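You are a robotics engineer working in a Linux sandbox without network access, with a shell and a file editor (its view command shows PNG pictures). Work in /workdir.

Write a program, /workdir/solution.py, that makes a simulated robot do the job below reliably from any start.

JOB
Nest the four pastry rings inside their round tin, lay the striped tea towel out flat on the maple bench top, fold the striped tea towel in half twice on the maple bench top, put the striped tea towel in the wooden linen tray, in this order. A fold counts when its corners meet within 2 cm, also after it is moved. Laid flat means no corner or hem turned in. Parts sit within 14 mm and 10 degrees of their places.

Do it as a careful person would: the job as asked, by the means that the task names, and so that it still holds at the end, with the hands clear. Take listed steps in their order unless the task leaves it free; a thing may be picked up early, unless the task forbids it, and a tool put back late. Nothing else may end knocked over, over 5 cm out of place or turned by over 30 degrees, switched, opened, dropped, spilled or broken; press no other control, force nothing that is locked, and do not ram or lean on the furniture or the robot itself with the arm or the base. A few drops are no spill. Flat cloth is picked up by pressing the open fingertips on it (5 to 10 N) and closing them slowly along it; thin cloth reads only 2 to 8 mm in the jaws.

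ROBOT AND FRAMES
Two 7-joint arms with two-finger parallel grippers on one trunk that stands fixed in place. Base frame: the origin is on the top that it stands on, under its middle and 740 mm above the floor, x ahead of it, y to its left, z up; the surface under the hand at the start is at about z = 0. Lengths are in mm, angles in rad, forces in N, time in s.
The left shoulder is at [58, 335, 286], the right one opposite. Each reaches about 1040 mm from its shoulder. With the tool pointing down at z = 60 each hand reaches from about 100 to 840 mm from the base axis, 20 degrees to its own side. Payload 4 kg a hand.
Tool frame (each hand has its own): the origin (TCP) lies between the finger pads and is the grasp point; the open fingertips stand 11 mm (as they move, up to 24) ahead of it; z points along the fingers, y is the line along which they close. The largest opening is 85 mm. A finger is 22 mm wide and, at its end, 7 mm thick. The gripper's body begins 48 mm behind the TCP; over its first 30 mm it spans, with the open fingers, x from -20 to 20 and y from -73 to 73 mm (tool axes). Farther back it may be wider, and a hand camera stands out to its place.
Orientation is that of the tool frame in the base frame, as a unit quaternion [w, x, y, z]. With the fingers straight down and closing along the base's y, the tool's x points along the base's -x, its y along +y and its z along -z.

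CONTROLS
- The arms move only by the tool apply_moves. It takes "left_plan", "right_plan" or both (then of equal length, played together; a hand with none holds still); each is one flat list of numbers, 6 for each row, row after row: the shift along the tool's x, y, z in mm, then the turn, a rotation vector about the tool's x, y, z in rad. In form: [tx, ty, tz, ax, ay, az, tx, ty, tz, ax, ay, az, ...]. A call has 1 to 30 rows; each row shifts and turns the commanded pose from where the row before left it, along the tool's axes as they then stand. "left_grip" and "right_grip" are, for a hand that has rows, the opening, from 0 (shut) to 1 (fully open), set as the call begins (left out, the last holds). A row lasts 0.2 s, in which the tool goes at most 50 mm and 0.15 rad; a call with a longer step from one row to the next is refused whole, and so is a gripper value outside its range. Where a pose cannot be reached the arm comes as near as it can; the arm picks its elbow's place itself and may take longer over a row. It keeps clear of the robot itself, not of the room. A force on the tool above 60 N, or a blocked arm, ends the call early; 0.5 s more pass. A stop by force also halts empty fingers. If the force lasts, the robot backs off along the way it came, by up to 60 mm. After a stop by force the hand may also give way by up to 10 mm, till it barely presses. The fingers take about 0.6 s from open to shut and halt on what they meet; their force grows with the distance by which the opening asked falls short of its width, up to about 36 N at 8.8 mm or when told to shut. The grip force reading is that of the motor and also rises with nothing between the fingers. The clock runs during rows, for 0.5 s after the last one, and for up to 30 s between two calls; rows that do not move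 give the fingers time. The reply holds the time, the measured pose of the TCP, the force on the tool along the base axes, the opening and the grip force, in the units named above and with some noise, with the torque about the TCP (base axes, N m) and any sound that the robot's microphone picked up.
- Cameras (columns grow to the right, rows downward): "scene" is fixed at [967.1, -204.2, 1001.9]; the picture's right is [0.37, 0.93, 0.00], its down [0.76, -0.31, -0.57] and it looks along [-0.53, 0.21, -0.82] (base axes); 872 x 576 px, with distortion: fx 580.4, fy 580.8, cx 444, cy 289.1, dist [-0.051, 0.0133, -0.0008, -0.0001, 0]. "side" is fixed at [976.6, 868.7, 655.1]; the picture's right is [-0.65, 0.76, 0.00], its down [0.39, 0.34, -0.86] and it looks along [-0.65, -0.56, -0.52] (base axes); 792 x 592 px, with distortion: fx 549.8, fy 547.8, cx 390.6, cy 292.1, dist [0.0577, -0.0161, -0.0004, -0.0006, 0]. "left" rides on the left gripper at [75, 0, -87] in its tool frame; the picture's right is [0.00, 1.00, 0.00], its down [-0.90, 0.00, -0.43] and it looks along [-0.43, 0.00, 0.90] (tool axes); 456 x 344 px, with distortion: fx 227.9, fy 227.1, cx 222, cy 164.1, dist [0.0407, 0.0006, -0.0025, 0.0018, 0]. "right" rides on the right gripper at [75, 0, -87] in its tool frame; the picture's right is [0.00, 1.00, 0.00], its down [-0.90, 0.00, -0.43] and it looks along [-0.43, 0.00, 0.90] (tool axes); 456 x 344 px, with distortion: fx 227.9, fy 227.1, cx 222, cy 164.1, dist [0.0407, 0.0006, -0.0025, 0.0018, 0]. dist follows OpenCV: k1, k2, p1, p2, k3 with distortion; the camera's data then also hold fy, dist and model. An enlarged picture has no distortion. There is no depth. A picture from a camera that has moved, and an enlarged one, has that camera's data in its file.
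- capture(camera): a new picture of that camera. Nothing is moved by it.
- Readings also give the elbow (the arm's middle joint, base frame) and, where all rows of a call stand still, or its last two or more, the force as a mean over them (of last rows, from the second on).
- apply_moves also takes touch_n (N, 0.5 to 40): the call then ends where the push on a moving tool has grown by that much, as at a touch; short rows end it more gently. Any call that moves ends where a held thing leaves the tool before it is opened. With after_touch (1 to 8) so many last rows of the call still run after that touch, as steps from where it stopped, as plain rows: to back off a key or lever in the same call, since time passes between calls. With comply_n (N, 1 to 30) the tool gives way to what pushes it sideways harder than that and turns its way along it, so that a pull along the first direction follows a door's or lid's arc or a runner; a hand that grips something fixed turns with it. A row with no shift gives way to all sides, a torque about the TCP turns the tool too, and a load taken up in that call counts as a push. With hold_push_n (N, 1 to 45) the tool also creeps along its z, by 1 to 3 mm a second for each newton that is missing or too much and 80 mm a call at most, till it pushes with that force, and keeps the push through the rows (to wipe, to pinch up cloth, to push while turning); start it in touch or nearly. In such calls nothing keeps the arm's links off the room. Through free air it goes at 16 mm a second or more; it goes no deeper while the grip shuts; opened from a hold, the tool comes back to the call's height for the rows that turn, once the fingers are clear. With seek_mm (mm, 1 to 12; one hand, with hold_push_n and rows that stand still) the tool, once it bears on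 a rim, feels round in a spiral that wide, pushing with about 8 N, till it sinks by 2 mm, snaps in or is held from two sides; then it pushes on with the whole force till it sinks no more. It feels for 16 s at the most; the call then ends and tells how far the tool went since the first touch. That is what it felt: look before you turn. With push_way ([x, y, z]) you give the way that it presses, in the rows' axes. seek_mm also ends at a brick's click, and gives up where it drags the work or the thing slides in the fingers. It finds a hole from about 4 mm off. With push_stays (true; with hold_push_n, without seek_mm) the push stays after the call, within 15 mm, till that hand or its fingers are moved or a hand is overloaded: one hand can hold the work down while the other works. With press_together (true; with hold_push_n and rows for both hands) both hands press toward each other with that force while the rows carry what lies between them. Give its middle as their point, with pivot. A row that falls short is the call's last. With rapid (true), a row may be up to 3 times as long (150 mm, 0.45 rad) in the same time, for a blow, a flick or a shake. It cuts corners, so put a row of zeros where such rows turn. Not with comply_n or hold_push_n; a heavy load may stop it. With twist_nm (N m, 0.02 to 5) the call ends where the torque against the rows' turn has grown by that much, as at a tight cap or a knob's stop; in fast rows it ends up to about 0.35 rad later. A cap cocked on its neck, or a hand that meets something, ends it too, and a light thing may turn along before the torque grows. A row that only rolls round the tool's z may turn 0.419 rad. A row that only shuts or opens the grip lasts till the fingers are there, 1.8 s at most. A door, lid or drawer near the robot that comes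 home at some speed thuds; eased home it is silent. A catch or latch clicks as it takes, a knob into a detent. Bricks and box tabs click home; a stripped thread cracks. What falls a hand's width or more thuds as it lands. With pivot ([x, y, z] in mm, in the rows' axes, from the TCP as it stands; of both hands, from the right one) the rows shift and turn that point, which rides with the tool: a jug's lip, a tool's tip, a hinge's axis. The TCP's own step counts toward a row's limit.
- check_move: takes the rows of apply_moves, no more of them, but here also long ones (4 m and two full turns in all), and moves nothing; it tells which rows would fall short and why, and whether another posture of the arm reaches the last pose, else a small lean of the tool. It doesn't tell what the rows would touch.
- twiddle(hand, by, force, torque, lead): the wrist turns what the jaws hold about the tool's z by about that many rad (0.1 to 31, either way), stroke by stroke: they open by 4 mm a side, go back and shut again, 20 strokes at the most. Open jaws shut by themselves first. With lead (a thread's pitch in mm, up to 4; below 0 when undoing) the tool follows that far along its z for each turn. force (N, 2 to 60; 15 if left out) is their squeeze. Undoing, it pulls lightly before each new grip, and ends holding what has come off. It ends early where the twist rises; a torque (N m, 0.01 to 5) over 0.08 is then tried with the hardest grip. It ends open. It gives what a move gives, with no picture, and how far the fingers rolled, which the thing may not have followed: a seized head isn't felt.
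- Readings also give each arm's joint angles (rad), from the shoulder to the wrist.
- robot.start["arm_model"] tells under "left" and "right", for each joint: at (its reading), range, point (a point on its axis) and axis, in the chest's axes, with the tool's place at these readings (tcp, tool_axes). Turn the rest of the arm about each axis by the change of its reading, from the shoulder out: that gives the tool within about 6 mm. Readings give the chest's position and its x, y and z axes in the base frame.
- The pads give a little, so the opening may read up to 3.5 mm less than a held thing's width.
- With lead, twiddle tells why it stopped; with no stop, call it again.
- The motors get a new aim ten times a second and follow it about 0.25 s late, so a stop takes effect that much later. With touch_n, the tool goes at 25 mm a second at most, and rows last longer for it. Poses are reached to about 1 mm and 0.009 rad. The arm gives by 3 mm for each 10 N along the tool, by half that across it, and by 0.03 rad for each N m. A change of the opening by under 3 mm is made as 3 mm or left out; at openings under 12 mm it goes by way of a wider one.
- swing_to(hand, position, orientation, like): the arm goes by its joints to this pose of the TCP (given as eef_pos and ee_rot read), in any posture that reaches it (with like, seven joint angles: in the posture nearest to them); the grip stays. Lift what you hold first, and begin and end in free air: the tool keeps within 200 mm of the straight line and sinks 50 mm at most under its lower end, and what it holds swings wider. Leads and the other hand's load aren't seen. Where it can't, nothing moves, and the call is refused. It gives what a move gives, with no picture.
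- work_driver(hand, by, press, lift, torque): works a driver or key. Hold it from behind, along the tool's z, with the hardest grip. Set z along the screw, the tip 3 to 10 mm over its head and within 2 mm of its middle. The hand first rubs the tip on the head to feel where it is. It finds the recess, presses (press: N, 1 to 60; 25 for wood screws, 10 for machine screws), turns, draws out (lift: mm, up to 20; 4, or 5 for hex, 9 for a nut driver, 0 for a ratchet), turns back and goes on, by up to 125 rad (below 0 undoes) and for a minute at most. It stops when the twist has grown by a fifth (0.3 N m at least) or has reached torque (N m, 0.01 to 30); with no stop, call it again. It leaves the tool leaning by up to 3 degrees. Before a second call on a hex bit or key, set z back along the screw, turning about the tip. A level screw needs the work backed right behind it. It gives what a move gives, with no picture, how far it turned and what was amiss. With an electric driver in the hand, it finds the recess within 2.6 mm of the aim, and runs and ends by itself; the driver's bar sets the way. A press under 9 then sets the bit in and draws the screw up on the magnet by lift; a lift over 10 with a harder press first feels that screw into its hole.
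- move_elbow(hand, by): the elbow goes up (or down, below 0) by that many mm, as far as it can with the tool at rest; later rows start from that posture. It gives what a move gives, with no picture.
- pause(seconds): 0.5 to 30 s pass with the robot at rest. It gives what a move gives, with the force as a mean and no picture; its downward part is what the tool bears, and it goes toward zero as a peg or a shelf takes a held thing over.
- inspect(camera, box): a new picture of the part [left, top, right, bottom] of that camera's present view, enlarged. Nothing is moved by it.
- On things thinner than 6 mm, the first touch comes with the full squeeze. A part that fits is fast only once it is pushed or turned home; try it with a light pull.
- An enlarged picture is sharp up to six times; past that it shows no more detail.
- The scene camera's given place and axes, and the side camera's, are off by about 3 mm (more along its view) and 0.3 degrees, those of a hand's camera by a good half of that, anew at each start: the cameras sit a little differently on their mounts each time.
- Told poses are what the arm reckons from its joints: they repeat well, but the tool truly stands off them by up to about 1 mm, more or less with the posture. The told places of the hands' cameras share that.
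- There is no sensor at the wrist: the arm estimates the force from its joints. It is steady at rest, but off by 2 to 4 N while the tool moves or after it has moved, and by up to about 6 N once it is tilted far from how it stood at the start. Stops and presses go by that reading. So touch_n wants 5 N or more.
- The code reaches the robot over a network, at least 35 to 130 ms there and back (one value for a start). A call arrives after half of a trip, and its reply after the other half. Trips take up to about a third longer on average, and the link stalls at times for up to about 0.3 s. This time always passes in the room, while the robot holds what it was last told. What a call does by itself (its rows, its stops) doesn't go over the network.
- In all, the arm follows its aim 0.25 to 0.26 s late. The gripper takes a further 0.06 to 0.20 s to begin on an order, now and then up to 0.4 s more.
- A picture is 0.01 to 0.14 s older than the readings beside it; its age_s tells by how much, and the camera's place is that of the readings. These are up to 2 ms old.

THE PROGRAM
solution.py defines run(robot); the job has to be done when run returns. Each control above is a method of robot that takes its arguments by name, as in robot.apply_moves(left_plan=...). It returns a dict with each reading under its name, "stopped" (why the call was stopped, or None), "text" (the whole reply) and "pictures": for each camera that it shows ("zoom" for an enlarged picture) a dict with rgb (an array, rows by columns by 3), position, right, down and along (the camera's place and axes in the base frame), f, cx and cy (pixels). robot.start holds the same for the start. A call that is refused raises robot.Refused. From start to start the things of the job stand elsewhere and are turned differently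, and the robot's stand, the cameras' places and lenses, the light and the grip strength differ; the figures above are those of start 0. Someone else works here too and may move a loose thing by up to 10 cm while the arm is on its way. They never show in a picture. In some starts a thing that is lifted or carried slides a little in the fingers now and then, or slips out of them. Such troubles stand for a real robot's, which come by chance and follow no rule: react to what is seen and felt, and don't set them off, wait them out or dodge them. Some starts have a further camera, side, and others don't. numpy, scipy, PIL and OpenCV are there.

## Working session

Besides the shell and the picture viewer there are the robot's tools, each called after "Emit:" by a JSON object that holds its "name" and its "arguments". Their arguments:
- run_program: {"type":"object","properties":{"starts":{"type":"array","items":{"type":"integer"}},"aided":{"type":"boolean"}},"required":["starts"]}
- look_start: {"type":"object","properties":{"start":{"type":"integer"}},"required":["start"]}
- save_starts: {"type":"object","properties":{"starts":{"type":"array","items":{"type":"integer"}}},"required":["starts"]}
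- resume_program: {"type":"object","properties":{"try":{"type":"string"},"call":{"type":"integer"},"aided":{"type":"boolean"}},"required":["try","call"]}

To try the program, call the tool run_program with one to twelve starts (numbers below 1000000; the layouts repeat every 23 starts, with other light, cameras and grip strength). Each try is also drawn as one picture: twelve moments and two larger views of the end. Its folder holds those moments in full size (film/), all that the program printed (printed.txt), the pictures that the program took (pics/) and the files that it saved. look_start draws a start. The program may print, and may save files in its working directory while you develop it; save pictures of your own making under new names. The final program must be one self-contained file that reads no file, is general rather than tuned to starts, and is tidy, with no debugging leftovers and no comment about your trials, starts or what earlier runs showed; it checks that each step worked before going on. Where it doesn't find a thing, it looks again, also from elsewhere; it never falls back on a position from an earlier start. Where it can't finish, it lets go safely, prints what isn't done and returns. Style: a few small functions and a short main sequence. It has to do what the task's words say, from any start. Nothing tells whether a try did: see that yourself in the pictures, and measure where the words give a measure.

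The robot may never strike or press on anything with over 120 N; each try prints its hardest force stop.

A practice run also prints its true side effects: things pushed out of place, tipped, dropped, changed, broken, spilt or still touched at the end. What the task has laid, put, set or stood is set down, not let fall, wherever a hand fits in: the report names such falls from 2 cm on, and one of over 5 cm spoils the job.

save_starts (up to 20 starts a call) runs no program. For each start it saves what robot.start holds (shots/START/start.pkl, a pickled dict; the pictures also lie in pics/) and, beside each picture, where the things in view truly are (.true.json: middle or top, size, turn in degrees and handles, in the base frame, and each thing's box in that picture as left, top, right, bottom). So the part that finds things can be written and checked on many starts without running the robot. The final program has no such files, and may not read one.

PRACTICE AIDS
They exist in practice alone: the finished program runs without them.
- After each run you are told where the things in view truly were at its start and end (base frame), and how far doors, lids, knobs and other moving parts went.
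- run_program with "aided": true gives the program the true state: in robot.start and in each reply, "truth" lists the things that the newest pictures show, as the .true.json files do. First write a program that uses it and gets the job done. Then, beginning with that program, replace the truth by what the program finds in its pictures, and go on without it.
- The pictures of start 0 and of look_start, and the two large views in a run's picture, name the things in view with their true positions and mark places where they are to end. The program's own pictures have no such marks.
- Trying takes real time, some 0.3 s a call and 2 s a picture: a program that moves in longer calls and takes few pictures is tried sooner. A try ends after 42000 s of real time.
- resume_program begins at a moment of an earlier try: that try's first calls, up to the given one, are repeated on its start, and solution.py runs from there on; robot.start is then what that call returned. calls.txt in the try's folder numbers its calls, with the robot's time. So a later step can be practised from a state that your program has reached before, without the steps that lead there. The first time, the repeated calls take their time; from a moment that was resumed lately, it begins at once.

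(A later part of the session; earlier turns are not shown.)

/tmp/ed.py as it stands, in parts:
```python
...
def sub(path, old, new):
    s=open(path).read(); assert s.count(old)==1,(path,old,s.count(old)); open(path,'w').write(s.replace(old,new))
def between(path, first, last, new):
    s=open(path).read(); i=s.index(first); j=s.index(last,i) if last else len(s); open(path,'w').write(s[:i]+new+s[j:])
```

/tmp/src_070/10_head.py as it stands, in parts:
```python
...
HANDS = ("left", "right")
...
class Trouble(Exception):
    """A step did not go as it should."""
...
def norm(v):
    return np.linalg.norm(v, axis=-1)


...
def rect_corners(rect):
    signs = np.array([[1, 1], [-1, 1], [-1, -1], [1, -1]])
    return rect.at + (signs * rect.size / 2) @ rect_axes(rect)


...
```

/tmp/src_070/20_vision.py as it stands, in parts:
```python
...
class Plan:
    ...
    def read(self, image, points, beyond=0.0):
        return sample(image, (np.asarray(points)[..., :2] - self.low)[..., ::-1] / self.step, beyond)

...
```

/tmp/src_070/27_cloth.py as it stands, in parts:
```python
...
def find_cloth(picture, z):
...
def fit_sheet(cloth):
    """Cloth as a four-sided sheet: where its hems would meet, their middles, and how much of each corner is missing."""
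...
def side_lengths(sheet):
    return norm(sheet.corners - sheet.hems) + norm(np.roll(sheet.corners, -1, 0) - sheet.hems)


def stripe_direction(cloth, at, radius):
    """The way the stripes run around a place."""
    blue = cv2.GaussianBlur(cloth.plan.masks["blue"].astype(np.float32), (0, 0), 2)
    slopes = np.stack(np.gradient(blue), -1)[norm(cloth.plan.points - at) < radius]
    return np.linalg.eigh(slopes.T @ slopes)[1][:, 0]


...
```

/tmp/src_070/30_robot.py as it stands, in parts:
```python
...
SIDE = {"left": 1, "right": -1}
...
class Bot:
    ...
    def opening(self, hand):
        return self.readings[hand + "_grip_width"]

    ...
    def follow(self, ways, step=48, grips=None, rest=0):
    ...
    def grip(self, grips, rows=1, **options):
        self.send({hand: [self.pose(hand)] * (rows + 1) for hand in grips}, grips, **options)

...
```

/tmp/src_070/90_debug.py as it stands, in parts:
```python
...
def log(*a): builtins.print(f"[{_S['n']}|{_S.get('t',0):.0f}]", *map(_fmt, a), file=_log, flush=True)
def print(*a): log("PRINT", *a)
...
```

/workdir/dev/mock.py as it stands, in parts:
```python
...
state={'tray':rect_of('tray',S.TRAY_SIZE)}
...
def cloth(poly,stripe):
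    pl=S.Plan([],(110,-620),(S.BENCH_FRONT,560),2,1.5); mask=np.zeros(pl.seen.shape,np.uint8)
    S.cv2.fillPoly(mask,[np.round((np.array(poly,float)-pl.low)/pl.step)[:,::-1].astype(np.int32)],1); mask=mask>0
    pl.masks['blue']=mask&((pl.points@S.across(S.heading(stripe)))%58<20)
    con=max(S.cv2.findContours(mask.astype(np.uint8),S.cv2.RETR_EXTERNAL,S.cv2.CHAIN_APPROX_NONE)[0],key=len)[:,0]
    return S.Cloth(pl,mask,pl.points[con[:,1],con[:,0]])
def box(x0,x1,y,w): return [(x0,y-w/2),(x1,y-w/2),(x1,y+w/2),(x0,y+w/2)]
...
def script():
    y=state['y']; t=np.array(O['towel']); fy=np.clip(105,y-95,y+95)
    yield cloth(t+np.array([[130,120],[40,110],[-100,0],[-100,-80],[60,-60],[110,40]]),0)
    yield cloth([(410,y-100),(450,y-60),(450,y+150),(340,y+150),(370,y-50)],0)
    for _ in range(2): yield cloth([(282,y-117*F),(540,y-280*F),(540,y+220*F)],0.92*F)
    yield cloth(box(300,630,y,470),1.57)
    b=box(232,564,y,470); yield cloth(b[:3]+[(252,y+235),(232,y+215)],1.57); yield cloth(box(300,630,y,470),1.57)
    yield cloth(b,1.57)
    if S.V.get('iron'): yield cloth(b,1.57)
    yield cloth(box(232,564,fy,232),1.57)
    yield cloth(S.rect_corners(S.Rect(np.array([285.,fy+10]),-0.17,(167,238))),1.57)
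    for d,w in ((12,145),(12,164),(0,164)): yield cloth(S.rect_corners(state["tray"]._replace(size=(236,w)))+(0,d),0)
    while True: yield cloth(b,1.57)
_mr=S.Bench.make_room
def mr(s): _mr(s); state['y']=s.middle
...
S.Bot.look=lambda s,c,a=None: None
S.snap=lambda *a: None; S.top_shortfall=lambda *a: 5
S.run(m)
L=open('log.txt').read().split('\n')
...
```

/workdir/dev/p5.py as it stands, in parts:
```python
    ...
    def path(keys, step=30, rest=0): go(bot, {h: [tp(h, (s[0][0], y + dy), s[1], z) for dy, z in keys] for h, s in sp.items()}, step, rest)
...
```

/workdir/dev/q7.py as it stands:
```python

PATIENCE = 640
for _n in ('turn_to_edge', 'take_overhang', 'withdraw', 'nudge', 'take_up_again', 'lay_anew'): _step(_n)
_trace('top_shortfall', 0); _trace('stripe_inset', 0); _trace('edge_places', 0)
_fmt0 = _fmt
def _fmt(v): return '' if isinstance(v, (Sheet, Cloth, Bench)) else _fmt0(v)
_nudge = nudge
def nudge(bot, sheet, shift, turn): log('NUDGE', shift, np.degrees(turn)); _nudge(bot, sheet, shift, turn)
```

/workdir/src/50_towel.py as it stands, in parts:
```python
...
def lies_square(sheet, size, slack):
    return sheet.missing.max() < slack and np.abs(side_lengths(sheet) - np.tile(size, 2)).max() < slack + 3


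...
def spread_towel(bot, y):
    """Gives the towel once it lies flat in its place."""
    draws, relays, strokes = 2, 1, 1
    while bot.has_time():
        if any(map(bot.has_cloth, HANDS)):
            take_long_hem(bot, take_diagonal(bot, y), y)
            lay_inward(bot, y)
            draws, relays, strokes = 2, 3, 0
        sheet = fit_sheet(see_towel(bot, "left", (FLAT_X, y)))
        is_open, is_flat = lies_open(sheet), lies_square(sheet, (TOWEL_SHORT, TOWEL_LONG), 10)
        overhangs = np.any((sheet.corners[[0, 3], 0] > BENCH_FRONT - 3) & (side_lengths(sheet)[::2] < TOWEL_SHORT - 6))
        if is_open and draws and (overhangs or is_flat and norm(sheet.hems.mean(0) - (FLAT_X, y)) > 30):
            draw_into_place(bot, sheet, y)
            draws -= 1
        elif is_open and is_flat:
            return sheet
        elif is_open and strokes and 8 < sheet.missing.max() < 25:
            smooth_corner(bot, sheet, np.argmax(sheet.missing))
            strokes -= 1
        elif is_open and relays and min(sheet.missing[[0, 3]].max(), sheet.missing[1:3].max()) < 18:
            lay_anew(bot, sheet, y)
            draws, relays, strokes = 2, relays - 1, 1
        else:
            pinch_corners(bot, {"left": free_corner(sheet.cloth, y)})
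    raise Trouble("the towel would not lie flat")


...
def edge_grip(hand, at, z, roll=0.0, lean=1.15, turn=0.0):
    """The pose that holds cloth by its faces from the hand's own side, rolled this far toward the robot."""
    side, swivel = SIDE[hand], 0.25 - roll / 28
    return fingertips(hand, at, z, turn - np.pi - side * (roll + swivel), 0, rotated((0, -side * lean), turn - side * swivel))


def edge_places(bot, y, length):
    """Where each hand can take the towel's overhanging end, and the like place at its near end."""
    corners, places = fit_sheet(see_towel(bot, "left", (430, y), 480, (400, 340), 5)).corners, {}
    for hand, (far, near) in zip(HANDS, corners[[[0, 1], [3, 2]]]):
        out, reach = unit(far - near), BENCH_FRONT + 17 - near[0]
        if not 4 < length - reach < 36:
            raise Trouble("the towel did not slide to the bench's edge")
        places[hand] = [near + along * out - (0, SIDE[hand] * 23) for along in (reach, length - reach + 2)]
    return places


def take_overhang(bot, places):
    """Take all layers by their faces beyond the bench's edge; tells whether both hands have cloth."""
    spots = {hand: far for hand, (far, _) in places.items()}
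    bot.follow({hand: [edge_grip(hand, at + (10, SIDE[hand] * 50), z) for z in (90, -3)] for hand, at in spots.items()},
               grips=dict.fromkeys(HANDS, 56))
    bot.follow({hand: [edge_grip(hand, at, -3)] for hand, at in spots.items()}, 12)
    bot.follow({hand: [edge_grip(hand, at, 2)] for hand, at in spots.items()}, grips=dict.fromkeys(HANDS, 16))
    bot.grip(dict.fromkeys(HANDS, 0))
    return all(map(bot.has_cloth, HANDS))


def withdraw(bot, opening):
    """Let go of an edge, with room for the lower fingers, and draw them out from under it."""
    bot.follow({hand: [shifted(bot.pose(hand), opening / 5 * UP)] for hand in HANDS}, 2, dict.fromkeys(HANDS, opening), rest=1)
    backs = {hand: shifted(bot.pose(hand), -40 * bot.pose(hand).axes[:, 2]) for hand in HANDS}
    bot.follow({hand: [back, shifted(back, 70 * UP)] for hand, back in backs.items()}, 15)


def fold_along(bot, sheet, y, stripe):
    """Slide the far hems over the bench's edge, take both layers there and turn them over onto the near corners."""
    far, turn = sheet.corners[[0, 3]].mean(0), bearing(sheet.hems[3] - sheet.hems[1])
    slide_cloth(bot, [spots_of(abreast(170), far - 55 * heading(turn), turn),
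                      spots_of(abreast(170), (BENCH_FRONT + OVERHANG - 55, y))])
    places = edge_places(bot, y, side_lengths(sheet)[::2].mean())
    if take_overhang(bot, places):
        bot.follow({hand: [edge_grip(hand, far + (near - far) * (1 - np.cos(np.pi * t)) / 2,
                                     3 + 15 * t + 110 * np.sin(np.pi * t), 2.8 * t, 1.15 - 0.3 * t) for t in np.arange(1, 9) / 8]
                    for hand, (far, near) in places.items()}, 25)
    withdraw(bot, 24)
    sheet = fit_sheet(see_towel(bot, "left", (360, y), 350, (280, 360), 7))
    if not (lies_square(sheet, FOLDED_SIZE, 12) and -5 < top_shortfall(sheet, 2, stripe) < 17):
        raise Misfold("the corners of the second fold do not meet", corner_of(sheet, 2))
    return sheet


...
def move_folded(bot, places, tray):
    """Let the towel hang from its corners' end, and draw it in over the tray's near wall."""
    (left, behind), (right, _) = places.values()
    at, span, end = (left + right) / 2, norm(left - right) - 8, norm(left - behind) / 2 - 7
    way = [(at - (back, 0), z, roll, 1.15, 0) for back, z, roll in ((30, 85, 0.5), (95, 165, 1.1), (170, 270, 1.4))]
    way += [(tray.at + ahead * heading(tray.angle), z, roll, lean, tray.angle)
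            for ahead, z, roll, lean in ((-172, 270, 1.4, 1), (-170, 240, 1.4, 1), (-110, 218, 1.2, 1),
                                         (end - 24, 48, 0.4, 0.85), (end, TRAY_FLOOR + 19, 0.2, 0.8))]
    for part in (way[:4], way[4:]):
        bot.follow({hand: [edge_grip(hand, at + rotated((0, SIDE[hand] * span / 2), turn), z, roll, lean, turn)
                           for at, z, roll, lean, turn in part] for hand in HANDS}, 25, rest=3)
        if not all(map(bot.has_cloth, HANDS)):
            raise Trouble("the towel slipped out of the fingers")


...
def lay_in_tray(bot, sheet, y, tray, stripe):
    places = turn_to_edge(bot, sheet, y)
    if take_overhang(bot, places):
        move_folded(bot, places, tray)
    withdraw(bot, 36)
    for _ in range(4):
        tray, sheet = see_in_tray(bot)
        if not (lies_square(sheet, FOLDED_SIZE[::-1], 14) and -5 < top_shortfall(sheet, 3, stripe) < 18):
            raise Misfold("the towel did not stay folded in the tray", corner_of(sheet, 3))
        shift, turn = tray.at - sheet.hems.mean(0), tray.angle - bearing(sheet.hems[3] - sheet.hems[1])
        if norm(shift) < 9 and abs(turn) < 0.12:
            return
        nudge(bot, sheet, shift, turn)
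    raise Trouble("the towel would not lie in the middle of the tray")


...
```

```bash
cd /workdir && cat > /tmp/e5.py <<'EOF'
exec(open('/tmp/ed.py').read())
T='src/50_towel.py'
sub(T,'''    return sheet.missing.max() < slack and np.abs(side_lengths(sheet) - np.tile(size, 2)).max() < slack + 3
''','''    return (max(sheet.missing.max(), raggedness(sheet) - 2) < slack
            and np.abs(side_lengths(sheet) - np.tile(size, 2)).max() < slack + 3)
''')
sub('src/27_cloth.py','def stripe_direction(','''def raggedness(sheet):
    """How far the cloth's outline strays from the sheet's hems, inward or outward."""
    hems = np.stack([sheet.corners, sheet.hems], 1).reshape(-1, 2).astype(np.float32)
    return max(abs(cv2.pointPolygonTest(hems, point, True)) for point in sheet.cloth.outline.tolist())


def stripe_direction(''')
sub(T,'draws, relays, strokes = 2, 3, 0','draws, relays, strokes = 2, 1, 0')
between(T,'def take_overhang(','def withdraw(','')
sub(T,'def fold_along(','''def take_overhang(bot, places):
    """Take all layers by their faces beyond the bench's edge."""
    spots = {hand: far for hand, (far, _) in places.items()}
    bot.follow({hand: [edge_grip(hand, at + (10, SIDE[hand] * 50), z) for z in (90, -5)] for hand, at in spots.items()},
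               grips=dict.fromkeys(HANDS, 62))
    bot.follow({hand: [edge_grip(hand, at, -5)] for hand, at in spots.items()}, 12)
    bot.follow({hand: [edge_grip(hand, at, 2)] for hand, at in spots.items()}, grips=dict.fromkeys(HANDS, 18))
    bot.grip(dict.fromkeys(HANDS, 0))
    if not all(map(bot.has_cloth, HANDS)):
        withdraw(bot, 40)
        raise Trouble("the fingers did not get hold of the towel's edge")


def fold_along(''')
sub(T,'''    if take_overhang(bot, places):
        bot.follow({hand: [edge_grip(hand, far + (near - far) * (1 - np.cos(np.pi * t)) / 2,
                                     3 + 15 * t + 110 * np.sin(np.pi * t), 2.8 * t, 1.15 - 0.3 * t) for t in np.arange(1, 9) / 8]
                    for hand, (far, near) in places.items()}, 25)
''','''    take_overhang(bot, places)
    bot.follow({hand: [edge_grip(hand, far + (near - far) * (1 - np.cos(np.pi * t)) / 2,
                                 3 + 15 * t + 108 * np.sin(np.pi * t), 2.8 * t, 1.15 - 0.3 * t) for t in np.arange(1, 9) / 8]
                for hand, (far, near) in places.items()}, 25)
''')
sub(T,'''    if take_overhang(bot, places):
        move_folded(bot, places, tray)
''','''    take_overhang(bot, places)
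    move_folded(bot, places, tray)
''')
sub(T,'(0, SIDE[hand] * 23) for along in (reach, length - reach + 2)]','(0, SIDE[hand] * 24) for along in (reach, length - reach)]')
sub(T,'norm(left - behind) / 2 - 7','norm(left - behind) / 2 - 8')
sub('dev/q7.py','PATIENCE = 640','PATIENCE = 900')
between('dev/mock.py',"    yield cloth(b[:3]" if 0 else "    b=box(232,564,y,470)","    while True",'''    b=box(232,564,y,470); yield cloth(b[:3]+[(252,y+235),(232,y+215)],1.57); yield cloth(box(300,630,y,470),1.57)
    yield cloth(b,1.57)
    yield cloth(box(232,564,fy,232),1.57)
    yield cloth(box(279,611,fy,232),1.57)
    yield cloth(box(277,444,fy,236),1.57)
    yield cloth(box(377,611,fy,166),0)
    for d,w in ((12,164),(0,164)): yield cloth(S.rect_corners(state["tray"]._replace(size=(236,w)))+(0,d),0)
''')
sub('dev/mock.py','S.top_shortfall=lambda *a: 5','_ts=S.top_shortfall; S.top_shortfall=lambda *a: (_ts(*a),5)[1]')
EOF
python3 /tmp/e5.py; cat >> dev/q7.py <<'EOF'
_mf = move_folded
def move_folded(bot, *a):
    _mf(bot, *a)
    if _S.get('truth'): state(bot, f"held w{bot.opening('left')},{bot.opening('right')}")
_to = take_overhang
def take_overhang(bot, *a): _to(bot, *a); log('GRIP', bot.opening('left'), bot.opening('right'))
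EOF
./mk.sh dev/xlib.py dev/hooks.py dev/q7.py; for l in 17 3 8; do TIN=450 python3 dev/mock.py $l 2>&1 | tail -8; echo; done; grep -c . /tmp/mock/log.txt; grep STEP /tmp/mock/log.txt | awk '{print $3}' | tr '\n' ' '
python3 - <<'EOF'
import sys,glob; sys.path.insert(0,'/workdir/dev')
from off import *
for r in ('068_start143','069_start143'):
  for f in sorted(glob.glob(f'/workdir/runs/{r}/p*.pkl'))[-2:]:
    p=L(r,int(f[-7:-4])); s=fit_sheet(find_cloth(p,7)); print(r,f[-8:],np.round(side_lengths(s)),np.round(s.missing),round(raggedness(s)))
EOF
```

```text
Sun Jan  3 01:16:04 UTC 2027
[141|230] MOCK close 136.00 P([395.0, 168.0, 30.0]) P([475.0, 58.0, 30.0]) x46
[167|286] STAGE tray [] 

[148|240] MOCK close 136.00 P([395.0, 168.0, 30.0]) P([475.0, 58.0, 30.0]) x46
[174|296] STAGE tray [] 

[148|240] MOCK close 136.00 P([395.0, 168.0, 30.0]) P([475.0, 58.0, 30.0]) x46
[174|296] STAGE tray [] 

302
take_up_again set_cloth_down slide_tray spread_towel trailL stretch take_long_hem lay_inward stretch draw_into_place slide_cloth lay_anew lay_outward stretch draw_into_place slide_cloth fold_across fold_along slide_cloth take_overhang withdraw slide_tray lay_in_tray turn_to_edge slide_cloth take_overhang move_folded withdraw nudge slide_tray 068_start143 p011.pkl [293. 236. 299. 235.] [1. 1. 2. 2.] 6
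068_start143 p034.pkl [161. 237. 152. 244.] [2. 2. 9. 5.] 16
069_start143 p011.pkl [296. 237. 304. 235.] [0. 2. 2. 3.] 7
069_start143 p037.pkl [166. 235. 166. 236.] [3. 0. 1. 3.] 4
```

```bash
cd /workdir && sed -i 's/lies_square(sheet, FOLDED_SIZE, 12)/lies_square(sheet, FOLDED_SIZE, 11)/; s/lies_square(sheet, FOLDED_SIZE\[::-1\], 14)/lies_square(sheet, FOLDED_SIZE[::-1], 13)/' src/50_towel.py && ./mk.sh dev/xlib.py dev/hooks.py dev/q7.py && cp -r src /tmp/src_074
```

```text
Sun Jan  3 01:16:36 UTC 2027
```

Emit:
{"name": "run_program", "arguments": {"starts": [152,153,154,155,156,157,158,159,160,161,162,163], "aided": true}}

```text
start 152: the program ran to its end; ended at 489 s after 313 calls; force stops 0; side effects: none; picture: runs/074_start152/film.png
truly, at the start (base frame, mm): shallow round tin middle [504.0, 477.0, 17.0], turned 77.0 degrees; red pastry ring middle [288.0, 527.0, 24.0], turned -24.0 degrees; yellow pastry ring middle [332.0, 460.0, 24.0], turned 54.0 degrees; green pastry ring middle [318.0, 597.0, 24.0], turned -27.0 degrees; blue pastry ring middle [343.0, 296.0, 14.0], turned -105.0 degrees; striped tea towel middle [347.0, 204.0, 21.0], its own corners [[351.0, 244.0, 1.0], [239.0, 131.0, 1.0], [353.0, 134.0, 20.0], [507.0, 300.0, 2.0]], 21% lying open; maple bench top top [182.0, 130.0, 0.0], turned 90.0 degrees; wooden linen tray top [381.0, -271.0, 6.0], turned 91.0 degrees; long drying board middle [388.0, 507.0, 5.0], turned 91.0 degrees; wooden linen tray middle [381.0, -271.0, 15.0], turned 91.0 degrees
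truly, at the end (base frame, mm): shallow round tin middle [504.0, 478.0, 17.0], turned 77.0 degrees; red pastry ring middle [504.0, 476.0, 27.0], turned -91.0 degrees; yellow pastry ring middle [504.0, 476.0, 27.0], turned 47.0 degrees; green pastry ring middle [504.0, 477.0, 27.0], turned -55.0 degrees; blue pastry ring middle [505.0, 477.0, 27.0], turned -36.0 degrees; striped tea towel middle [385.0, -277.0, 9.0], its own corners [[496.0, -352.0, 19.0], [498.0, -355.0, 12.0], [505.0, -353.0, 9.0], [484.0, -339.0, 7.0]], 27% lying open; maple bench top top [182.0, 130.0, 0.0], turned 90.0 degrees; wooden linen tray top [382.0, -273.0, 6.0], turned 90.0 degrees; long drying board middle [388.0, 507.0, 5.0], turned 91.0 degrees; wooden linen tray middle [382.0, -273.0, 15.0], turned 90.0 degrees

start 153: the program ran to its end; ended at 532 s after 355 calls; force stops 0; side effects: none; picture: runs/074_start153/film.png
truly, at the start (base frame, mm): shallow round tin middle [525.0, 498.0, 16.0], turned 116.0 degrees; red pastry ring middle [397.0, 450.0, 24.0], turned -90.0 degrees; yellow pastry ring middle [332.0, 372.0, 24.0], turned 5.0 degrees; green pastry ring middle [312.0, 448.0, 24.0], turned -90.0 degrees; blue pastry ring middle [338.0, 232.0, 14.0], turned 8.0 degrees; striped tea towel middle [360.0, 0.0, 21.0], its own corners [[359.0, 38.0, 1.0], [265.0, -87.0, 1.0], [388.0, -59.0, 20.0], [489.0, 133.0, 2.0]], 21% lying open; maple bench top top [182.0, 30.0, 0.0], turned 90.0 degrees; wooden linen tray top [348.0, -394.0, 6.0], turned 86.0 degrees; long drying board middle [402.0, 400.0, 5.0], turned 90.0 degrees
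truly, at the end (base frame, mm): shallow round tin middle [509.0, 469.0, 17.0], turned 115.0 degrees; red pastry ring middle [509.0, 469.0, 27.0], turned -7.0 degrees; yellow pastry ring middle [510.0, 468.0, 27.0], turned 51.0 degrees; green pastry ring middle [509.0, 469.0, 27.0], turned -98.0 degrees; blue pastry ring middle [509.0, 468.0, 27.0], turned 93.0 degrees; striped tea towel middle [352.0, -393.0, 9.0], its own corners [[455.0, -467.0, 25.0], [457.0, -481.0, 11.0], [462.0, -480.0, 9.0], [461.0, -479.0, 7.0]], 26% lying open; maple bench top top [182.0, 30.0, 0.0], turned 90.0 degrees; wooden linen tray top [348.0, -392.0, 6.0], turned 86.0 degrees; wooden linen tray middle [348.0, -392.0, 15.0], turned 86.0 degrees; long drying board middle [402.0, 400.0, 5.0], turned 90.0 degrees
truly, parts that move: cream bakery box right lid wing turns from 90 (shut) to 0 (open) degrees: 0 at the start, 0 to 0 on the way, 0 at the end; cream bakery box right back ear turns from 90 (shut) to 0 (open) degrees: 0 at the start, 0 to 0 on the way, 0 at the end; cream bakery box right side turns from 90 (shut) to 0 (open) degrees: 0 at the start, 0 to 0 on the way, 0 at the end; cream bakery box right front ear turns from 90 (shut) to 0 (open) degrees: -0 at the start, -0 to -0 on the way, -0 at the end

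start 154: the program ran to its end; ended at 963 s after 585 calls; force stops 0; side effects: none; picture: runs/074_start154/film.png
truly, at the start (base frame, mm): shallow round tin middle [441.0, 631.0, 17.0], turned -177.0 degrees; red pastry ring middle [464.0, 482.0, 24.0], turned 76.0 degrees; yellow pastry ring middle [342.0, 415.0, 20.0], turned 106.0 degrees; green pastry ring middle [293.0, 567.0, 24.0], turned -79.0 degrees; blue pastry ring middle [395.0, 489.0, 24.0], turned -79.0 degrees; striped tea towel middle [323.0, 188.0, 23.0], its own corners [[332.0, 223.0, 1.0], [259.0, 82.0, 2.0], [349.0, 130.0, 31.0], [435.0, 328.0, 2.0]], 20% lying open; wooden linen tray top [360.0, -210.0, 6.0], turned 102.0 degrees; long drying board middle [391.0, 537.0, 5.0], turned 101.0 degrees; wooden linen tray middle [360.0, -210.0, 15.0], turned 102.0 degrees
truly, at the end (base frame, mm): shallow round tin middle [441.0, 632.0, 17.0], turned -177.0 degrees; red pastry ring middle [441.0, 632.0, 27.0], turned 89.0 degrees; yellow pastry ring middle [440.0, 632.0, 27.0], turned 122.0 degrees; green pastry ring middle [441.0, 632.0, 27.0], turned -86.0 degrees; blue pastry ring middle [441.0, 632.0, 27.0], turned -64.0 degrees; striped tea towel middle [362.0, -213.0, 10.0], its own corners [[488.0, -259.0, 10.0], [491.0, -251.0, 11.0], [492.0, -271.0, 12.0], [484.0, -256.0, 14.0]], 27% lying open; maple bench top top [182.0, 180.0, 0.0], turned 90.0 degrees; wooden linen tray top [365.0, -214.0, 6.0], turned 102.0 degrees; long drying board middle [391.0, 537.0, 5.0], turned 101.0 degrees; wooden linen tray middle [365.0, -214.0, 15.0], turned 102.0 degrees
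truly, parts that move: small pan clasp turns from 0 (shut) to 90 (open) degrees: 90 at the start, 90 to 90 on the way, 90 at the end; cream bakery box right lid wing turns from 90 (shut) to 0 (open) degrees: 0 at the start, 0 to 0 on the way, 0 at the end; cream bakery box lid flap turns from 90 (shut) to 0 (open) degrees: 0 at the start, 0 to 0 on the way, 0 at the end; cream bakery box lid turns from 90 (shut) to 0 (open) degrees: 0 at the start, 0 to 0 on the way, 0 at the end; cream bakery box right back ear turns from 90 (shut) to 0 (open) degrees: 0 at the start, 0 to 0 on the way, 0 at the end; cream bakery box right front ear turns from 90 (shut) to 0 (open) degrees: -0 at the start, -0 to -0 on the way, -0 at the end; cream bakery box inner wall turns from 90 (shut) to 0 (open) degrees: 0 at the start, 0 to 0 on the way, 0 at the end; cream bakery box wall top turns from 90 (shut) to 0 (open) degrees: -0 at the start, -0 to -0 on the way, -0 at the end

start 155: the program ran to its end; ended at 928 s after 584 calls; force stops 0; side effects: none; picture: runs/074_start155/film.png
truly, at the start (base frame, mm): shallow round tin middle [527.0, 342.0, 16.0], turned 88.0 degrees; red pastry ring middle [485.0, 476.0, 24.0], turned -34.0 degrees; yellow pastry ring middle [322.0, 215.0, 14.0], turned 177.0 degrees; green pastry ring middle [323.0, 453.0, 24.0], turned -75.0 degrees; blue pastry ring middle [406.0, 318.0, 24.0], turned 106.0 degrees; striped tea towel middle [352.0, 15.0, 20.0], its own corners [[363.0, 50.0, 1.0], [254.0, -54.0, 1.0], [362.0, -36.0, 34.0], [492.0, 111.0, 1.0]], 20% lying open; maple bench top top [182.0, 30.0, 0.0], turned 90.0 degrees; wooden linen tray top [328.0, -408.0, 6.0], turned 85.0 degrees; long drying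 board middle [388.0, 405.0, 5.0], turned 88.0 degrees
truly, at the end (base frame, mm): shallow round tin middle [493.0, 342.0, 17.0], turned 89.0 degrees; red pastry ring middle [494.0, 342.0, 27.0], turned -52.0 degrees; yellow pastry ring middle [493.0, 341.0, 27.0], turned -158.0 degrees; green pastry ring middle [492.0, 342.0, 27.0], turned -99.0 degrees; blue pastry ring middle [494.0, 342.0, 27.0], turned 72.0 degrees; striped tea towel middle [476.0, 20.0, -6.0], its own corners [[576.0, 250.0, -62.0], [588.0, -206.0, -61.0], [325.0, -216.0, 3.0], [367.0, 201.0, 1.0]], 80% lying open; maple bench top top [182.0, 30.0, 0.0], turned 90.0 degrees; wooden linen tray top [328.0, -408.0, 6.0], turned 85.0 degrees; wooden linen tray middle [328.0, -408.0, 15.0], turned 85.0 degrees; long drying board middle [388.0, 405.0, 5.0], turned 88.0 degrees

start 156: the program ran to its end; ended at 509 s after 320 calls; force stops 0; side effects: none; picture: runs/074_start156/film.png
truly, at the start (base frame, mm): shallow round tin middle [514.0, 453.0, 17.0], turned -152.0 degrees; red pastry ring middle [389.0, 571.0, 24.0], turned 55.0 degrees; yellow pastry ring middle [414.0, 388.0, 14.0], turned -3.0 degrees; green pastry ring middle [504.0, 603.0, 21.0], turned -45.0 degrees; blue pastry ring middle [405.0, 456.0, 24.0], turned -94.0 degrees; striped tea towel middle [343.0, 176.0, 22.0], its own corners [[353.0, 207.0, 1.0], [237.0, 103.0, 2.0], [345.0, 110.0, 31.0], [495.0, 275.0, 1.0]], 20% lying open; maple bench top top [182.0, 130.0, 0.0], turned 90.0 degrees; wooden linen tray top [337.0, -253.0, 6.0], turned 93.0 degrees; long drying board middle [413.0, 504.0, 5.0], turned 86.0 degrees; wooden linen tray middle [337.0, -253.0, 15.0], turned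 93.0 degrees
truly, at the end (base frame, mm): shallow round tin middle [514.0, 453.0, 17.0], turned -152.0 degrees; red pastry ring middle [514.0, 453.0, 27.0], turned 35.0 degrees; yellow pastry ring middle [515.0, 452.0, 27.0], turned 93.0 degrees; green pastry ring middle [514.0, 452.0, 27.0], turned -63.0 degrees; blue pastry ring middle [514.0, 452.0, 27.0], turned -92.0 degrees; striped tea towel middle [345.0, -260.0, 9.0], its own corners [[462.0, -326.0, 20.0], [462.0, -334.0, 12.0], [465.0, -331.0, 8.0], [460.0, -328.0, 7.0]], 26% lying open; maple bench top top [182.0, 130.0, 0.0], turned 90.0 degrees; wooden linen tray top [344.0, -257.0, 6.0], turned 94.0 degrees; long drying board middle [413.0, 504.0, 5.0], turned 86.0 degrees; wooden linen tray middle [344.0, -257.0, 15.0], turned 94.0 degrees

start 157: the program ran to its end; ended at 455 s after 309 calls; force stops 0; side effects: none; picture: runs/074_start157/film.png
truly, at the start (base frame, mm): shallow round tin middle [470.0, 417.0, 17.0], turned 149.0 degrees; red pastry ring middle [379.0, 444.0, 24.0], turned -94.0 degrees; yellow pastry ring middle [420.0, 308.0, 24.0], turned 23.0 degrees; green pastry ring middle [319.0, 489.0, 24.0], turned 44.0 degrees; blue pastry ring middle [332.0, 259.0, 14.0], turned 150.0 degrees; striped tea towel middle [304.0, 80.0, 22.0], its own corners [[316.0, 95.0, 1.0], [234.0, -25.0, 6.0], [315.0, 11.0, 36.0], [430.0, 224.0, 2.0]], 22% lying open; maple bench top top [182.0, 30.0, 0.0], turned 90.0 degrees; wooden linen tray top [330.0, -404.0, 6.0], turned 84.0 degrees; long drying board middle [381.0, 393.0, 5.0], turned 86.0 degrees
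truly, at the end (base frame, mm): shallow round tin middle [470.0, 418.0, 17.0], turned 149.0 degrees; red pastry ring middle [469.0, 417.0, 27.0], turned -97.0 degrees; yellow pastry ring middle [468.0, 417.0, 27.0], turned 39.0 degrees; green pastry ring middle [469.0, 419.0, 27.0], turned 24.0 degrees; blue pastry ring middle [469.0, 418.0, 27.0], turned -147.0 degrees; striped tea towel middle [343.0, -413.0, 9.0], its own corners [[447.0, -494.0, 19.0], [453.0, -498.0, 11.0], [452.0, -503.0, 10.0], [450.0, -497.0, 7.0]], 26% lying open; maple bench top top [182.0, 30.0, 0.0], turned 90.0 degrees; wooden linen tray top [340.0, -410.0, 6.0], turned 85.0 degrees; wooden linen tray middle [340.0, -410.0, 15.0], turned 85.0 degrees; long drying board middle [381.0, 393.0, 5.0], turned 86.0 degrees
truly, parts that move: small pan clasp turns from 0 (shut) to 90 (open) degrees: 90 at the start, 90 to 90 on the way, 90 at the end; cream bakery box lid flap turns from 90 (shut) to 0 (open) degrees: 0 at the start, 0 to 0 on the way, 0 at the end; cream bakery box right lid wing turns from 90 (shut) to 0 (open) degrees: 0 at the start, 0 to 0 on the way, 0 at the end; cream bakery box lid turns from 90 (shut) to 0 (open) degrees: 0 at the start, 0 to 0 on the way, 0 at the end; cream bakery box right back ear turns from 90 (shut) to 0 (open) degrees: 0 at the start, 0 to 0 on the way, 0 at the end; cream bakery box back wall turns from 90 (shut) to 0 (open) degrees: -0 at the start, -0 to -0 on the way, -0 at the end; cream bakery box right side turns from 90 (shut) to 0 (open) degrees: 0 at the start, 0 to 0 on the way, 0 at the end; cream bakery box right front ear turns from 90 (shut) to 0 (open) degrees: -0 at the start, -0 to -0 on the way, -0 at the end

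start 158: the program ran to its end; ended at 452 s after 294 calls; force stops 0; side effects: none; picture: runs/074_start158/film.png
truly, at the start (base frame, mm): shallow round tin middle [520.0, 518.0, 17.0], turned 69.0 degrees; red pastry ring middle [478.0, 418.0, 24.0], turned -129.0 degrees; yellow pastry ring middle [352.0, 333.0, 14.0], turned 151.0 degrees; green pastry ring middle [400.0, 591.0, 24.0], turned 84.0 degrees; blue pastry ring middle [385.0, 483.0, 24.0], turned 178.0 degrees; striped tea towel middle [346.0, 102.0, 22.0], its own corners [[347.0, 133.0, 1.0], [231.0, 35.0, 1.0], [334.0, 22.0, 20.0], [497.0, 190.0, 1.0]], 21% lying open; maple bench top top [182.0, 130.0, 0.0], turned 90.0 degrees; wooden linen tray top [364.0, -298.0, 6.0], turned 81.0 degrees; long drying board middle [414.0, 508.0, 5.0], turned 92.0 degrees; wooden linen tray middle [364.0, -298.0, 15.0], turned 81.0 degrees
truly, at the end (base frame, mm): shallow round tin middle [520.0, 518.0, 17.0], turned 69.0 degrees; red pastry ring middle [520.0, 517.0, 27.0], turned -119.0 degrees; yellow pastry ring middle [520.0, 518.0, 27.0], turned 173.0 degrees; green pastry ring middle [522.0, 518.0, 27.0], turned 68.0 degrees; blue pastry ring middle [520.0, 517.0, 27.0], turned 175.0 degrees; striped tea towel middle [367.0, -312.0, 9.0], its own corners [[464.0, -396.0, 26.0], [465.0, -406.0, 27.0], [469.0, -402.0, 18.0], [457.0, -398.0, 7.0]], 26% lying open; maple bench top top [182.0, 130.0, 0.0], turned 90.0 degrees; wooden linen tray top [369.0, -301.0, 6.0], turned 81.0 degrees; wooden linen tray middle [369.0, -301.0, 15.0], turned 81.0 degrees; long drying board middle [414.0, 508.0, 5.0], turned 92.0 degrees

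start 159: the program ran to its end; ended at 459 s after 304 calls; force stops 0; side effects: none; picture: runs/074_start159/film.png
truly, at the start (base frame, mm): shallow round tin middle [458.0, 466.0, 17.0], turned -95.0 degrees; red pastry ring middle [383.0, 442.0, 24.0], turned -87.0 degrees; yellow pastry ring middle [346.0, 192.0, 14.0], turned -30.0 degrees; green pastry ring middle [298.0, 436.0, 24.0], turned -87.0 degrees; blue pastry ring middle [436.0, 282.0, 20.0], turned 126.0 degrees; striped tea towel middle [361.0, 32.0, 25.0], its own corners [[361.0, 60.0, 3.0], [263.0, -42.0, 1.0], [363.0, -25.0, 42.0], [490.0, 148.0, 2.0]], 20% lying open; maple bench top top [182.0, 30.0, 0.0], turned 90.0 degrees; wooden linen tray top [333.0, -361.0, 6.0], turned 78.0 degrees; long drying board middle [390.0, 392.0, 5.0], turned 93.0 degrees
truly, at the end (base frame, mm): shallow round tin middle [458.0, 466.0, 17.0], turned -95.0 degrees; red pastry ring middle [457.0, 466.0, 27.0], turned -80.0 degrees; yellow pastry ring middle [457.0, 466.0, 27.0], turned 16.0 degrees; green pastry ring middle [458.0, 467.0, 27.0], turned -92.0 degrees; blue pastry ring middle [457.0, 465.0, 27.0], turned 72.0 degrees; striped tea towel middle [337.0, -367.0, 9.0], its own corners [[429.0, -461.0, 18.0], [434.0, -466.0, 13.0], [435.0, -469.0, 12.0], [431.0, -466.0, 7.0]], 26% lying open; maple bench top top [182.0, 30.0, 0.0], turned 90.0 degrees; wooden linen tray top [338.0, -365.0, 6.0], turned 78.0 degrees; wooden linen tray middle [338.0, -365.0, 15.0], turned 78.0 degrees; long drying board middle [390.0, 392.0, 5.0], turned 93.0 degrees
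truly, parts that move: cream bakery box right lid wing turns from 90 (shut) to 0 (open) degrees: 0 at the start, 0 to 0 on the way, 0 at the end; cream bakery box right back ear turns from 90 (shut) to 0 (open) degrees: 0 at the start, 0 to 0 on the way, 0 at the end; cream bakery box back wall turns from 90 (shut) to 0 (open) degrees: -0 at the start, -0 to -0 on the way, -0 at the end; cream bakery box right side turns from 90 (shut) to 0 (open) degrees: 0 at the start, 0 to 0 on the way, 0 at the end; cream bakery box right front ear turns from 90 (shut) to 0 (open) degrees: -0 at the start, -0 to -0 on the way, -0 at the end; cream bakery box front wall turns from 90 (shut) to 0 (open) degrees: -0 at the start, -0 to -0 on the way, -0 at the end

start 160: the program ran to its end; ended at 569 s after 363 calls; force stops 0; side effects: none; picture: runs/074_start160/film.png
truly, at the start (base frame, mm): shallow round tin middle [508.0, 513.0, 17.0], turned 87.0 degrees; red pastry ring middle [411.0, 540.0, 24.0], turned -99.0 degrees; yellow pastry ring middle [339.0, 469.0, 24.0], turned -70.0 degrees; green pastry ring middle [358.0, 604.0, 21.0], turned 163.0 degrees; blue pastry ring middle [373.0, 383.0, 21.0], turned 69.0 degrees; striped tea towel middle [361.0, 181.0, 24.0], its own corners [[351.0, 211.0, 1.0], [263.0, 95.0, 1.0], [372.0, 109.0, 34.0], [483.0, 313.0, 2.0]], 20% lying open; maple bench top top [182.0, 130.0, 0.0], turned 90.0 degrees; wooden linen tray top [330.0, -294.0, 6.0], turned 94.0 degrees; long drying board middle [408.0, 490.0, 5.0], turned 81.0 degrees; wooden linen tray middle [330.0, -294.0, 15.0], turned 94.0 degrees
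truly, at the end (base frame, mm): shallow round tin middle [508.0, 513.0, 17.0], turned 87.0 degrees; red pastry ring middle [508.0, 513.0, 27.0], turned -62.0 degrees; yellow pastry ring middle [508.0, 512.0, 27.0], turned -120.0 degrees; green pastry ring middle [508.0, 513.0, 27.0], turned 142.0 degrees; blue pastry ring middle [507.0, 512.0, 27.0], turned 23.0 degrees; striped tea towel middle [339.0, -292.0, 10.0], its own corners [[450.0, -365.0, 20.0], [458.0, -368.0, 7.0], [461.0, -359.0, 9.0], [452.0, -354.0, 7.0]], 27% lying open; maple bench top top [182.0, 130.0, 0.0], turned 90.0 degrees; wooden linen tray top [335.0, -295.0, 6.0], turned 94.0 degrees; wooden linen tray middle [335.0, -295.0, 15.0], turned 94.0 degrees; long drying board middle [408.0, 490.0, 5.0], turned 81.0 degrees

start 161: the program ran to its end; ended at 610 s after 393 calls; force stops 0; side effects: none; picture: runs/074_start161/film.png
truly, at the start (base frame, mm): shallow round tin middle [479.0, 573.0, 17.0], turned -174.0 degrees; red pastry ring middle [385.0, 536.0, 24.0], turned 173.0 degrees; yellow pastry ring middle [321.0, 442.0, 24.0], turned -51.0 degrees; green pastry ring middle [510.0, 436.0, 24.0], turned 55.0 degrees; blue pastry ring middle [417.0, 372.0, 21.0], turned 25.0 degrees; striped tea towel middle [318.0, 198.0, 26.0], its own corners [[311.0, 229.0, 1.0], [217.0, 121.0, 1.0], [327.0, 126.0, 35.0], [450.0, 309.0, 1.0]], 20% lying open; maple bench top top [182.0, 130.0, 0.0], turned 90.0 degrees; wooden linen tray top [341.0, -292.0, 6.0], turned 97.0 degrees; long drying board middle [372.0, 478.0, 5.0], turned 96.0 degrees; wooden linen tray middle [341.0, -292.0, 15.0], turned 97.0 degrees
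truly, at the end (base frame, mm): shallow round tin middle [480.0, 573.0, 17.0], turned -174.0 degrees; red pastry ring middle [480.0, 572.0, 27.0], turned 171.0 degrees; yellow pastry ring middle [478.0, 572.0, 27.0], turned -44.0 degrees; green pastry ring middle [480.0, 573.0, 27.0], turned 72.0 degrees; blue pastry ring middle [480.0, 574.0, 27.0], turned 9.0 degrees; striped tea towel middle [342.0, -302.0, 9.0], its own corners [[466.0, -369.0, 13.0], [457.0, -357.0, 16.0], [461.0, -367.0, 7.0], [465.0, -364.0, 7.0]], 26% lying open; maple bench top top [182.0, 130.0, 0.0], turned 90.0 degrees; wooden linen tray top [344.0, -295.0, 6.0], turned 96.0 degrees; wooden linen tray middle [344.0, -295.0, 15.0], turned 96.0 degrees; long drying board middle [372.0, 478.0, 5.0], turned 96.0 degrees
truly, parts that move: cream bakery box right lid wing turns from 90 (shut) to 0 (open) degrees: 0 at the start, 0 to 0 on the way, 0 at the end; cream bakery box right back ear turns from 90 (shut) to 0 (open) degrees: 0 at the start, 0 to 0 on the way, 0 at the end; cream bakery box right front ear turns from 90 (shut) to 0 (open) degrees: -0 at the start, -0 to -0 on the way, -0 at the end; cream bakery box right side turns from 90 (shut) to 0 (open) degrees: 0 at the start, 0 to 0 on the way, 0 at the end

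start 162: the program ran to its end; ended at 1160 s after 659 calls; force stops 0; side effects: none; picture: runs/074_start162/film.png
truly, at the start (base frame, mm): shallow round tin middle [518.0, 488.0, 17.0], turned 147.0 degrees; red pastry ring middle [370.0, 529.0, 24.0], turned 11.0 degrees; yellow pastry ring middle [309.0, 411.0, 24.0], turned 172.0 degrees; green pastry ring middle [310.0, 553.0, 24.0], turned -88.0 degrees; blue pastry ring middle [399.0, 414.0, 24.0], turned -109.0 degrees; striped tea towel middle [364.0, 185.0, 26.0], its own corners [[383.0, 225.0, 1.0], [260.0, 119.0, 1.0], [357.0, 111.0, 21.0], [504.0, 287.0, 2.0]], 19% lying open; maple bench top top [182.0, 130.0, 0.0], turned 90.0 degrees; wooden linen tray top [284.0, -146.0, 6.0], turned 82.0 degrees; long drying board middle [401.0, 508.0, 5.0], turned 92.0 degrees; wooden linen tray middle [284.0, -146.0, 15.0], turned 82.0 degrees
truly, at the end (base frame, mm): shallow round tin middle [518.0, 488.0, 17.0], turned 147.0 degrees; red pastry ring middle [519.0, 490.0, 27.0], turned 57.0 degrees; yellow pastry ring middle [519.0, 489.0, 27.0], turned 172.0 degrees; green pastry ring middle [517.0, 488.0, 27.0], turned -111.0 degrees; blue pastry ring middle [517.0, 488.0, 27.0], turned -153.0 degrees; striped tea towel middle [463.0, 169.0, 10.0], its own corners [[501.0, 296.0, 10.0], [456.0, 328.0, 1.0], [306.0, 84.0, 2.0], [367.0, 122.0, 7.0]], 36% lying open; maple bench top top [182.0, 130.0, 0.0], turned 90.0 degrees; wooden linen tray top [285.0, -148.0, 6.0], turned 82.0 degrees; long drying board middle [401.0, 508.0, 5.0], turned 92.0 degrees
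truly, parts that move: small pan clasp turns from 0 (shut) to 90 (open) degrees: 90 at the start, 90 to 90 on the way, 90 at the end; cream bakery box lid flap turns from 90 (shut) to 0 (open) degrees: 0 at the start, 0 to 0 on the way, 0 at the end; cream bakery box right lid wing turns from 90 (shut) to 0 (open) degrees: 0 at the start, 0 to 0 on the way, 0 at the end; cream bakery box lid turns from 90 (shut) to 0 (open) degrees: 0 at the start, 0 to 0 on the way, 0 at the end; cream bakery box right back ear turns from 90 (shut) to 0 (open) degrees: 0 at the start, 0 to 0 on the way, 0 at the end; cream bakery box back wall turns from 90 (shut) to 0 (open) degrees: -0 at the start, -0 to -0 on the way, -0 at the end; cream bakery box right front ear turns from 90 (shut) to 0 (open) degrees: -0 at the start, -0 to -0 on the way, -0 at the end; cream bakery box right side turns from 90 (shut) to 0 (open) degrees: 0 at the start, 0 to 0 on the way, 0 at the end

start 163: the program ran to its end; ended at 591 s after 355 calls; force stops 0; side effects: none; picture: runs/074_start163/film.png
truly, at the start (base frame, mm): shallow round tin middle [544.0, 508.0, 16.0], turned -163.0 degrees; red pastry ring middle [349.0, 565.0, 24.0], turned 66.0 degrees; yellow pastry ring middle [352.0, 317.0, 14.0], turned 0.0 degrees; green pastry ring middle [455.0, 568.0, 24.0], turned 174.0 degrees; blue pastry ring middle [302.0, 387.0, 20.0], turned 4.0 degrees; striped tea towel middle [325.0, 169.0, 21.0], its own corners [[327.0, 208.0, 1.0], [250.0, 66.0, 1.0], [356.0, 114.0, 28.0], [439.0, 319.0, 2.0]], 21% lying open; maple bench top top [182.0, 130.0, 0.0], turned 90.0 degrees; wooden linen tray top [372.0, -275.0, 6.0], turned 107.0 degrees; long drying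 board middle [402.0, 500.0, 5.0], turned 90.0 degrees; wooden linen tray middle [372.0, -275.0, 15.0], turned 107.0 degrees
truly, at the end (base frame, mm): shallow round tin middle [511.0, 509.0, 17.0], turned -163.0 degrees; red pastry ring middle [510.0, 511.0, 27.0], turned 49.0 degrees; yellow pastry ring middle [510.0, 509.0, 27.0], turned 69.0 degrees; green pastry ring middle [508.0, 509.0, 27.0], turned -143.0 degrees; blue pastry ring middle [510.0, 509.0, 27.0], turned -46.0 degrees; striped tea towel middle [378.0, -264.0, 9.0], its own corners [[509.0, -299.0, 14.0], [509.0, -295.0, 12.0], [512.0, -292.0, 8.0], [510.0, -289.0, 7.0]], 26% lying open; maple bench top top [182.0, 130.0, 0.0], turned 90.0 degrees; wooden linen tray top [378.0, -266.0, 6.0], turned 111.0 degrees; wooden linen tray middle [378.0, -266.0, 15.0], turned 111.0 degrees; long drying board middle [402.0, 500.0, 5.0], turned 90.0 degrees
truly, parts that move: cream bakery box right lid wing turns from 90 (shut) to 0 (open) degrees: 0 at the start, 0 to 0 on the way, 0 at the end; cream bakery box right back ear turns from 90 (shut) to 0 (open) degrees: 0 at the start, 0 to 0 on the way, 0 at the end; cream bakery box right side turns from 90 (shut) to 0 (open) degrees: 0 at the start, 0 to 0 on the way, 0 at the end; cream bakery box right front ear turns from 90 (shut) to 0 (open) degrees: -0 at the start, -0 to -0 on the way, -0 at the end
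```

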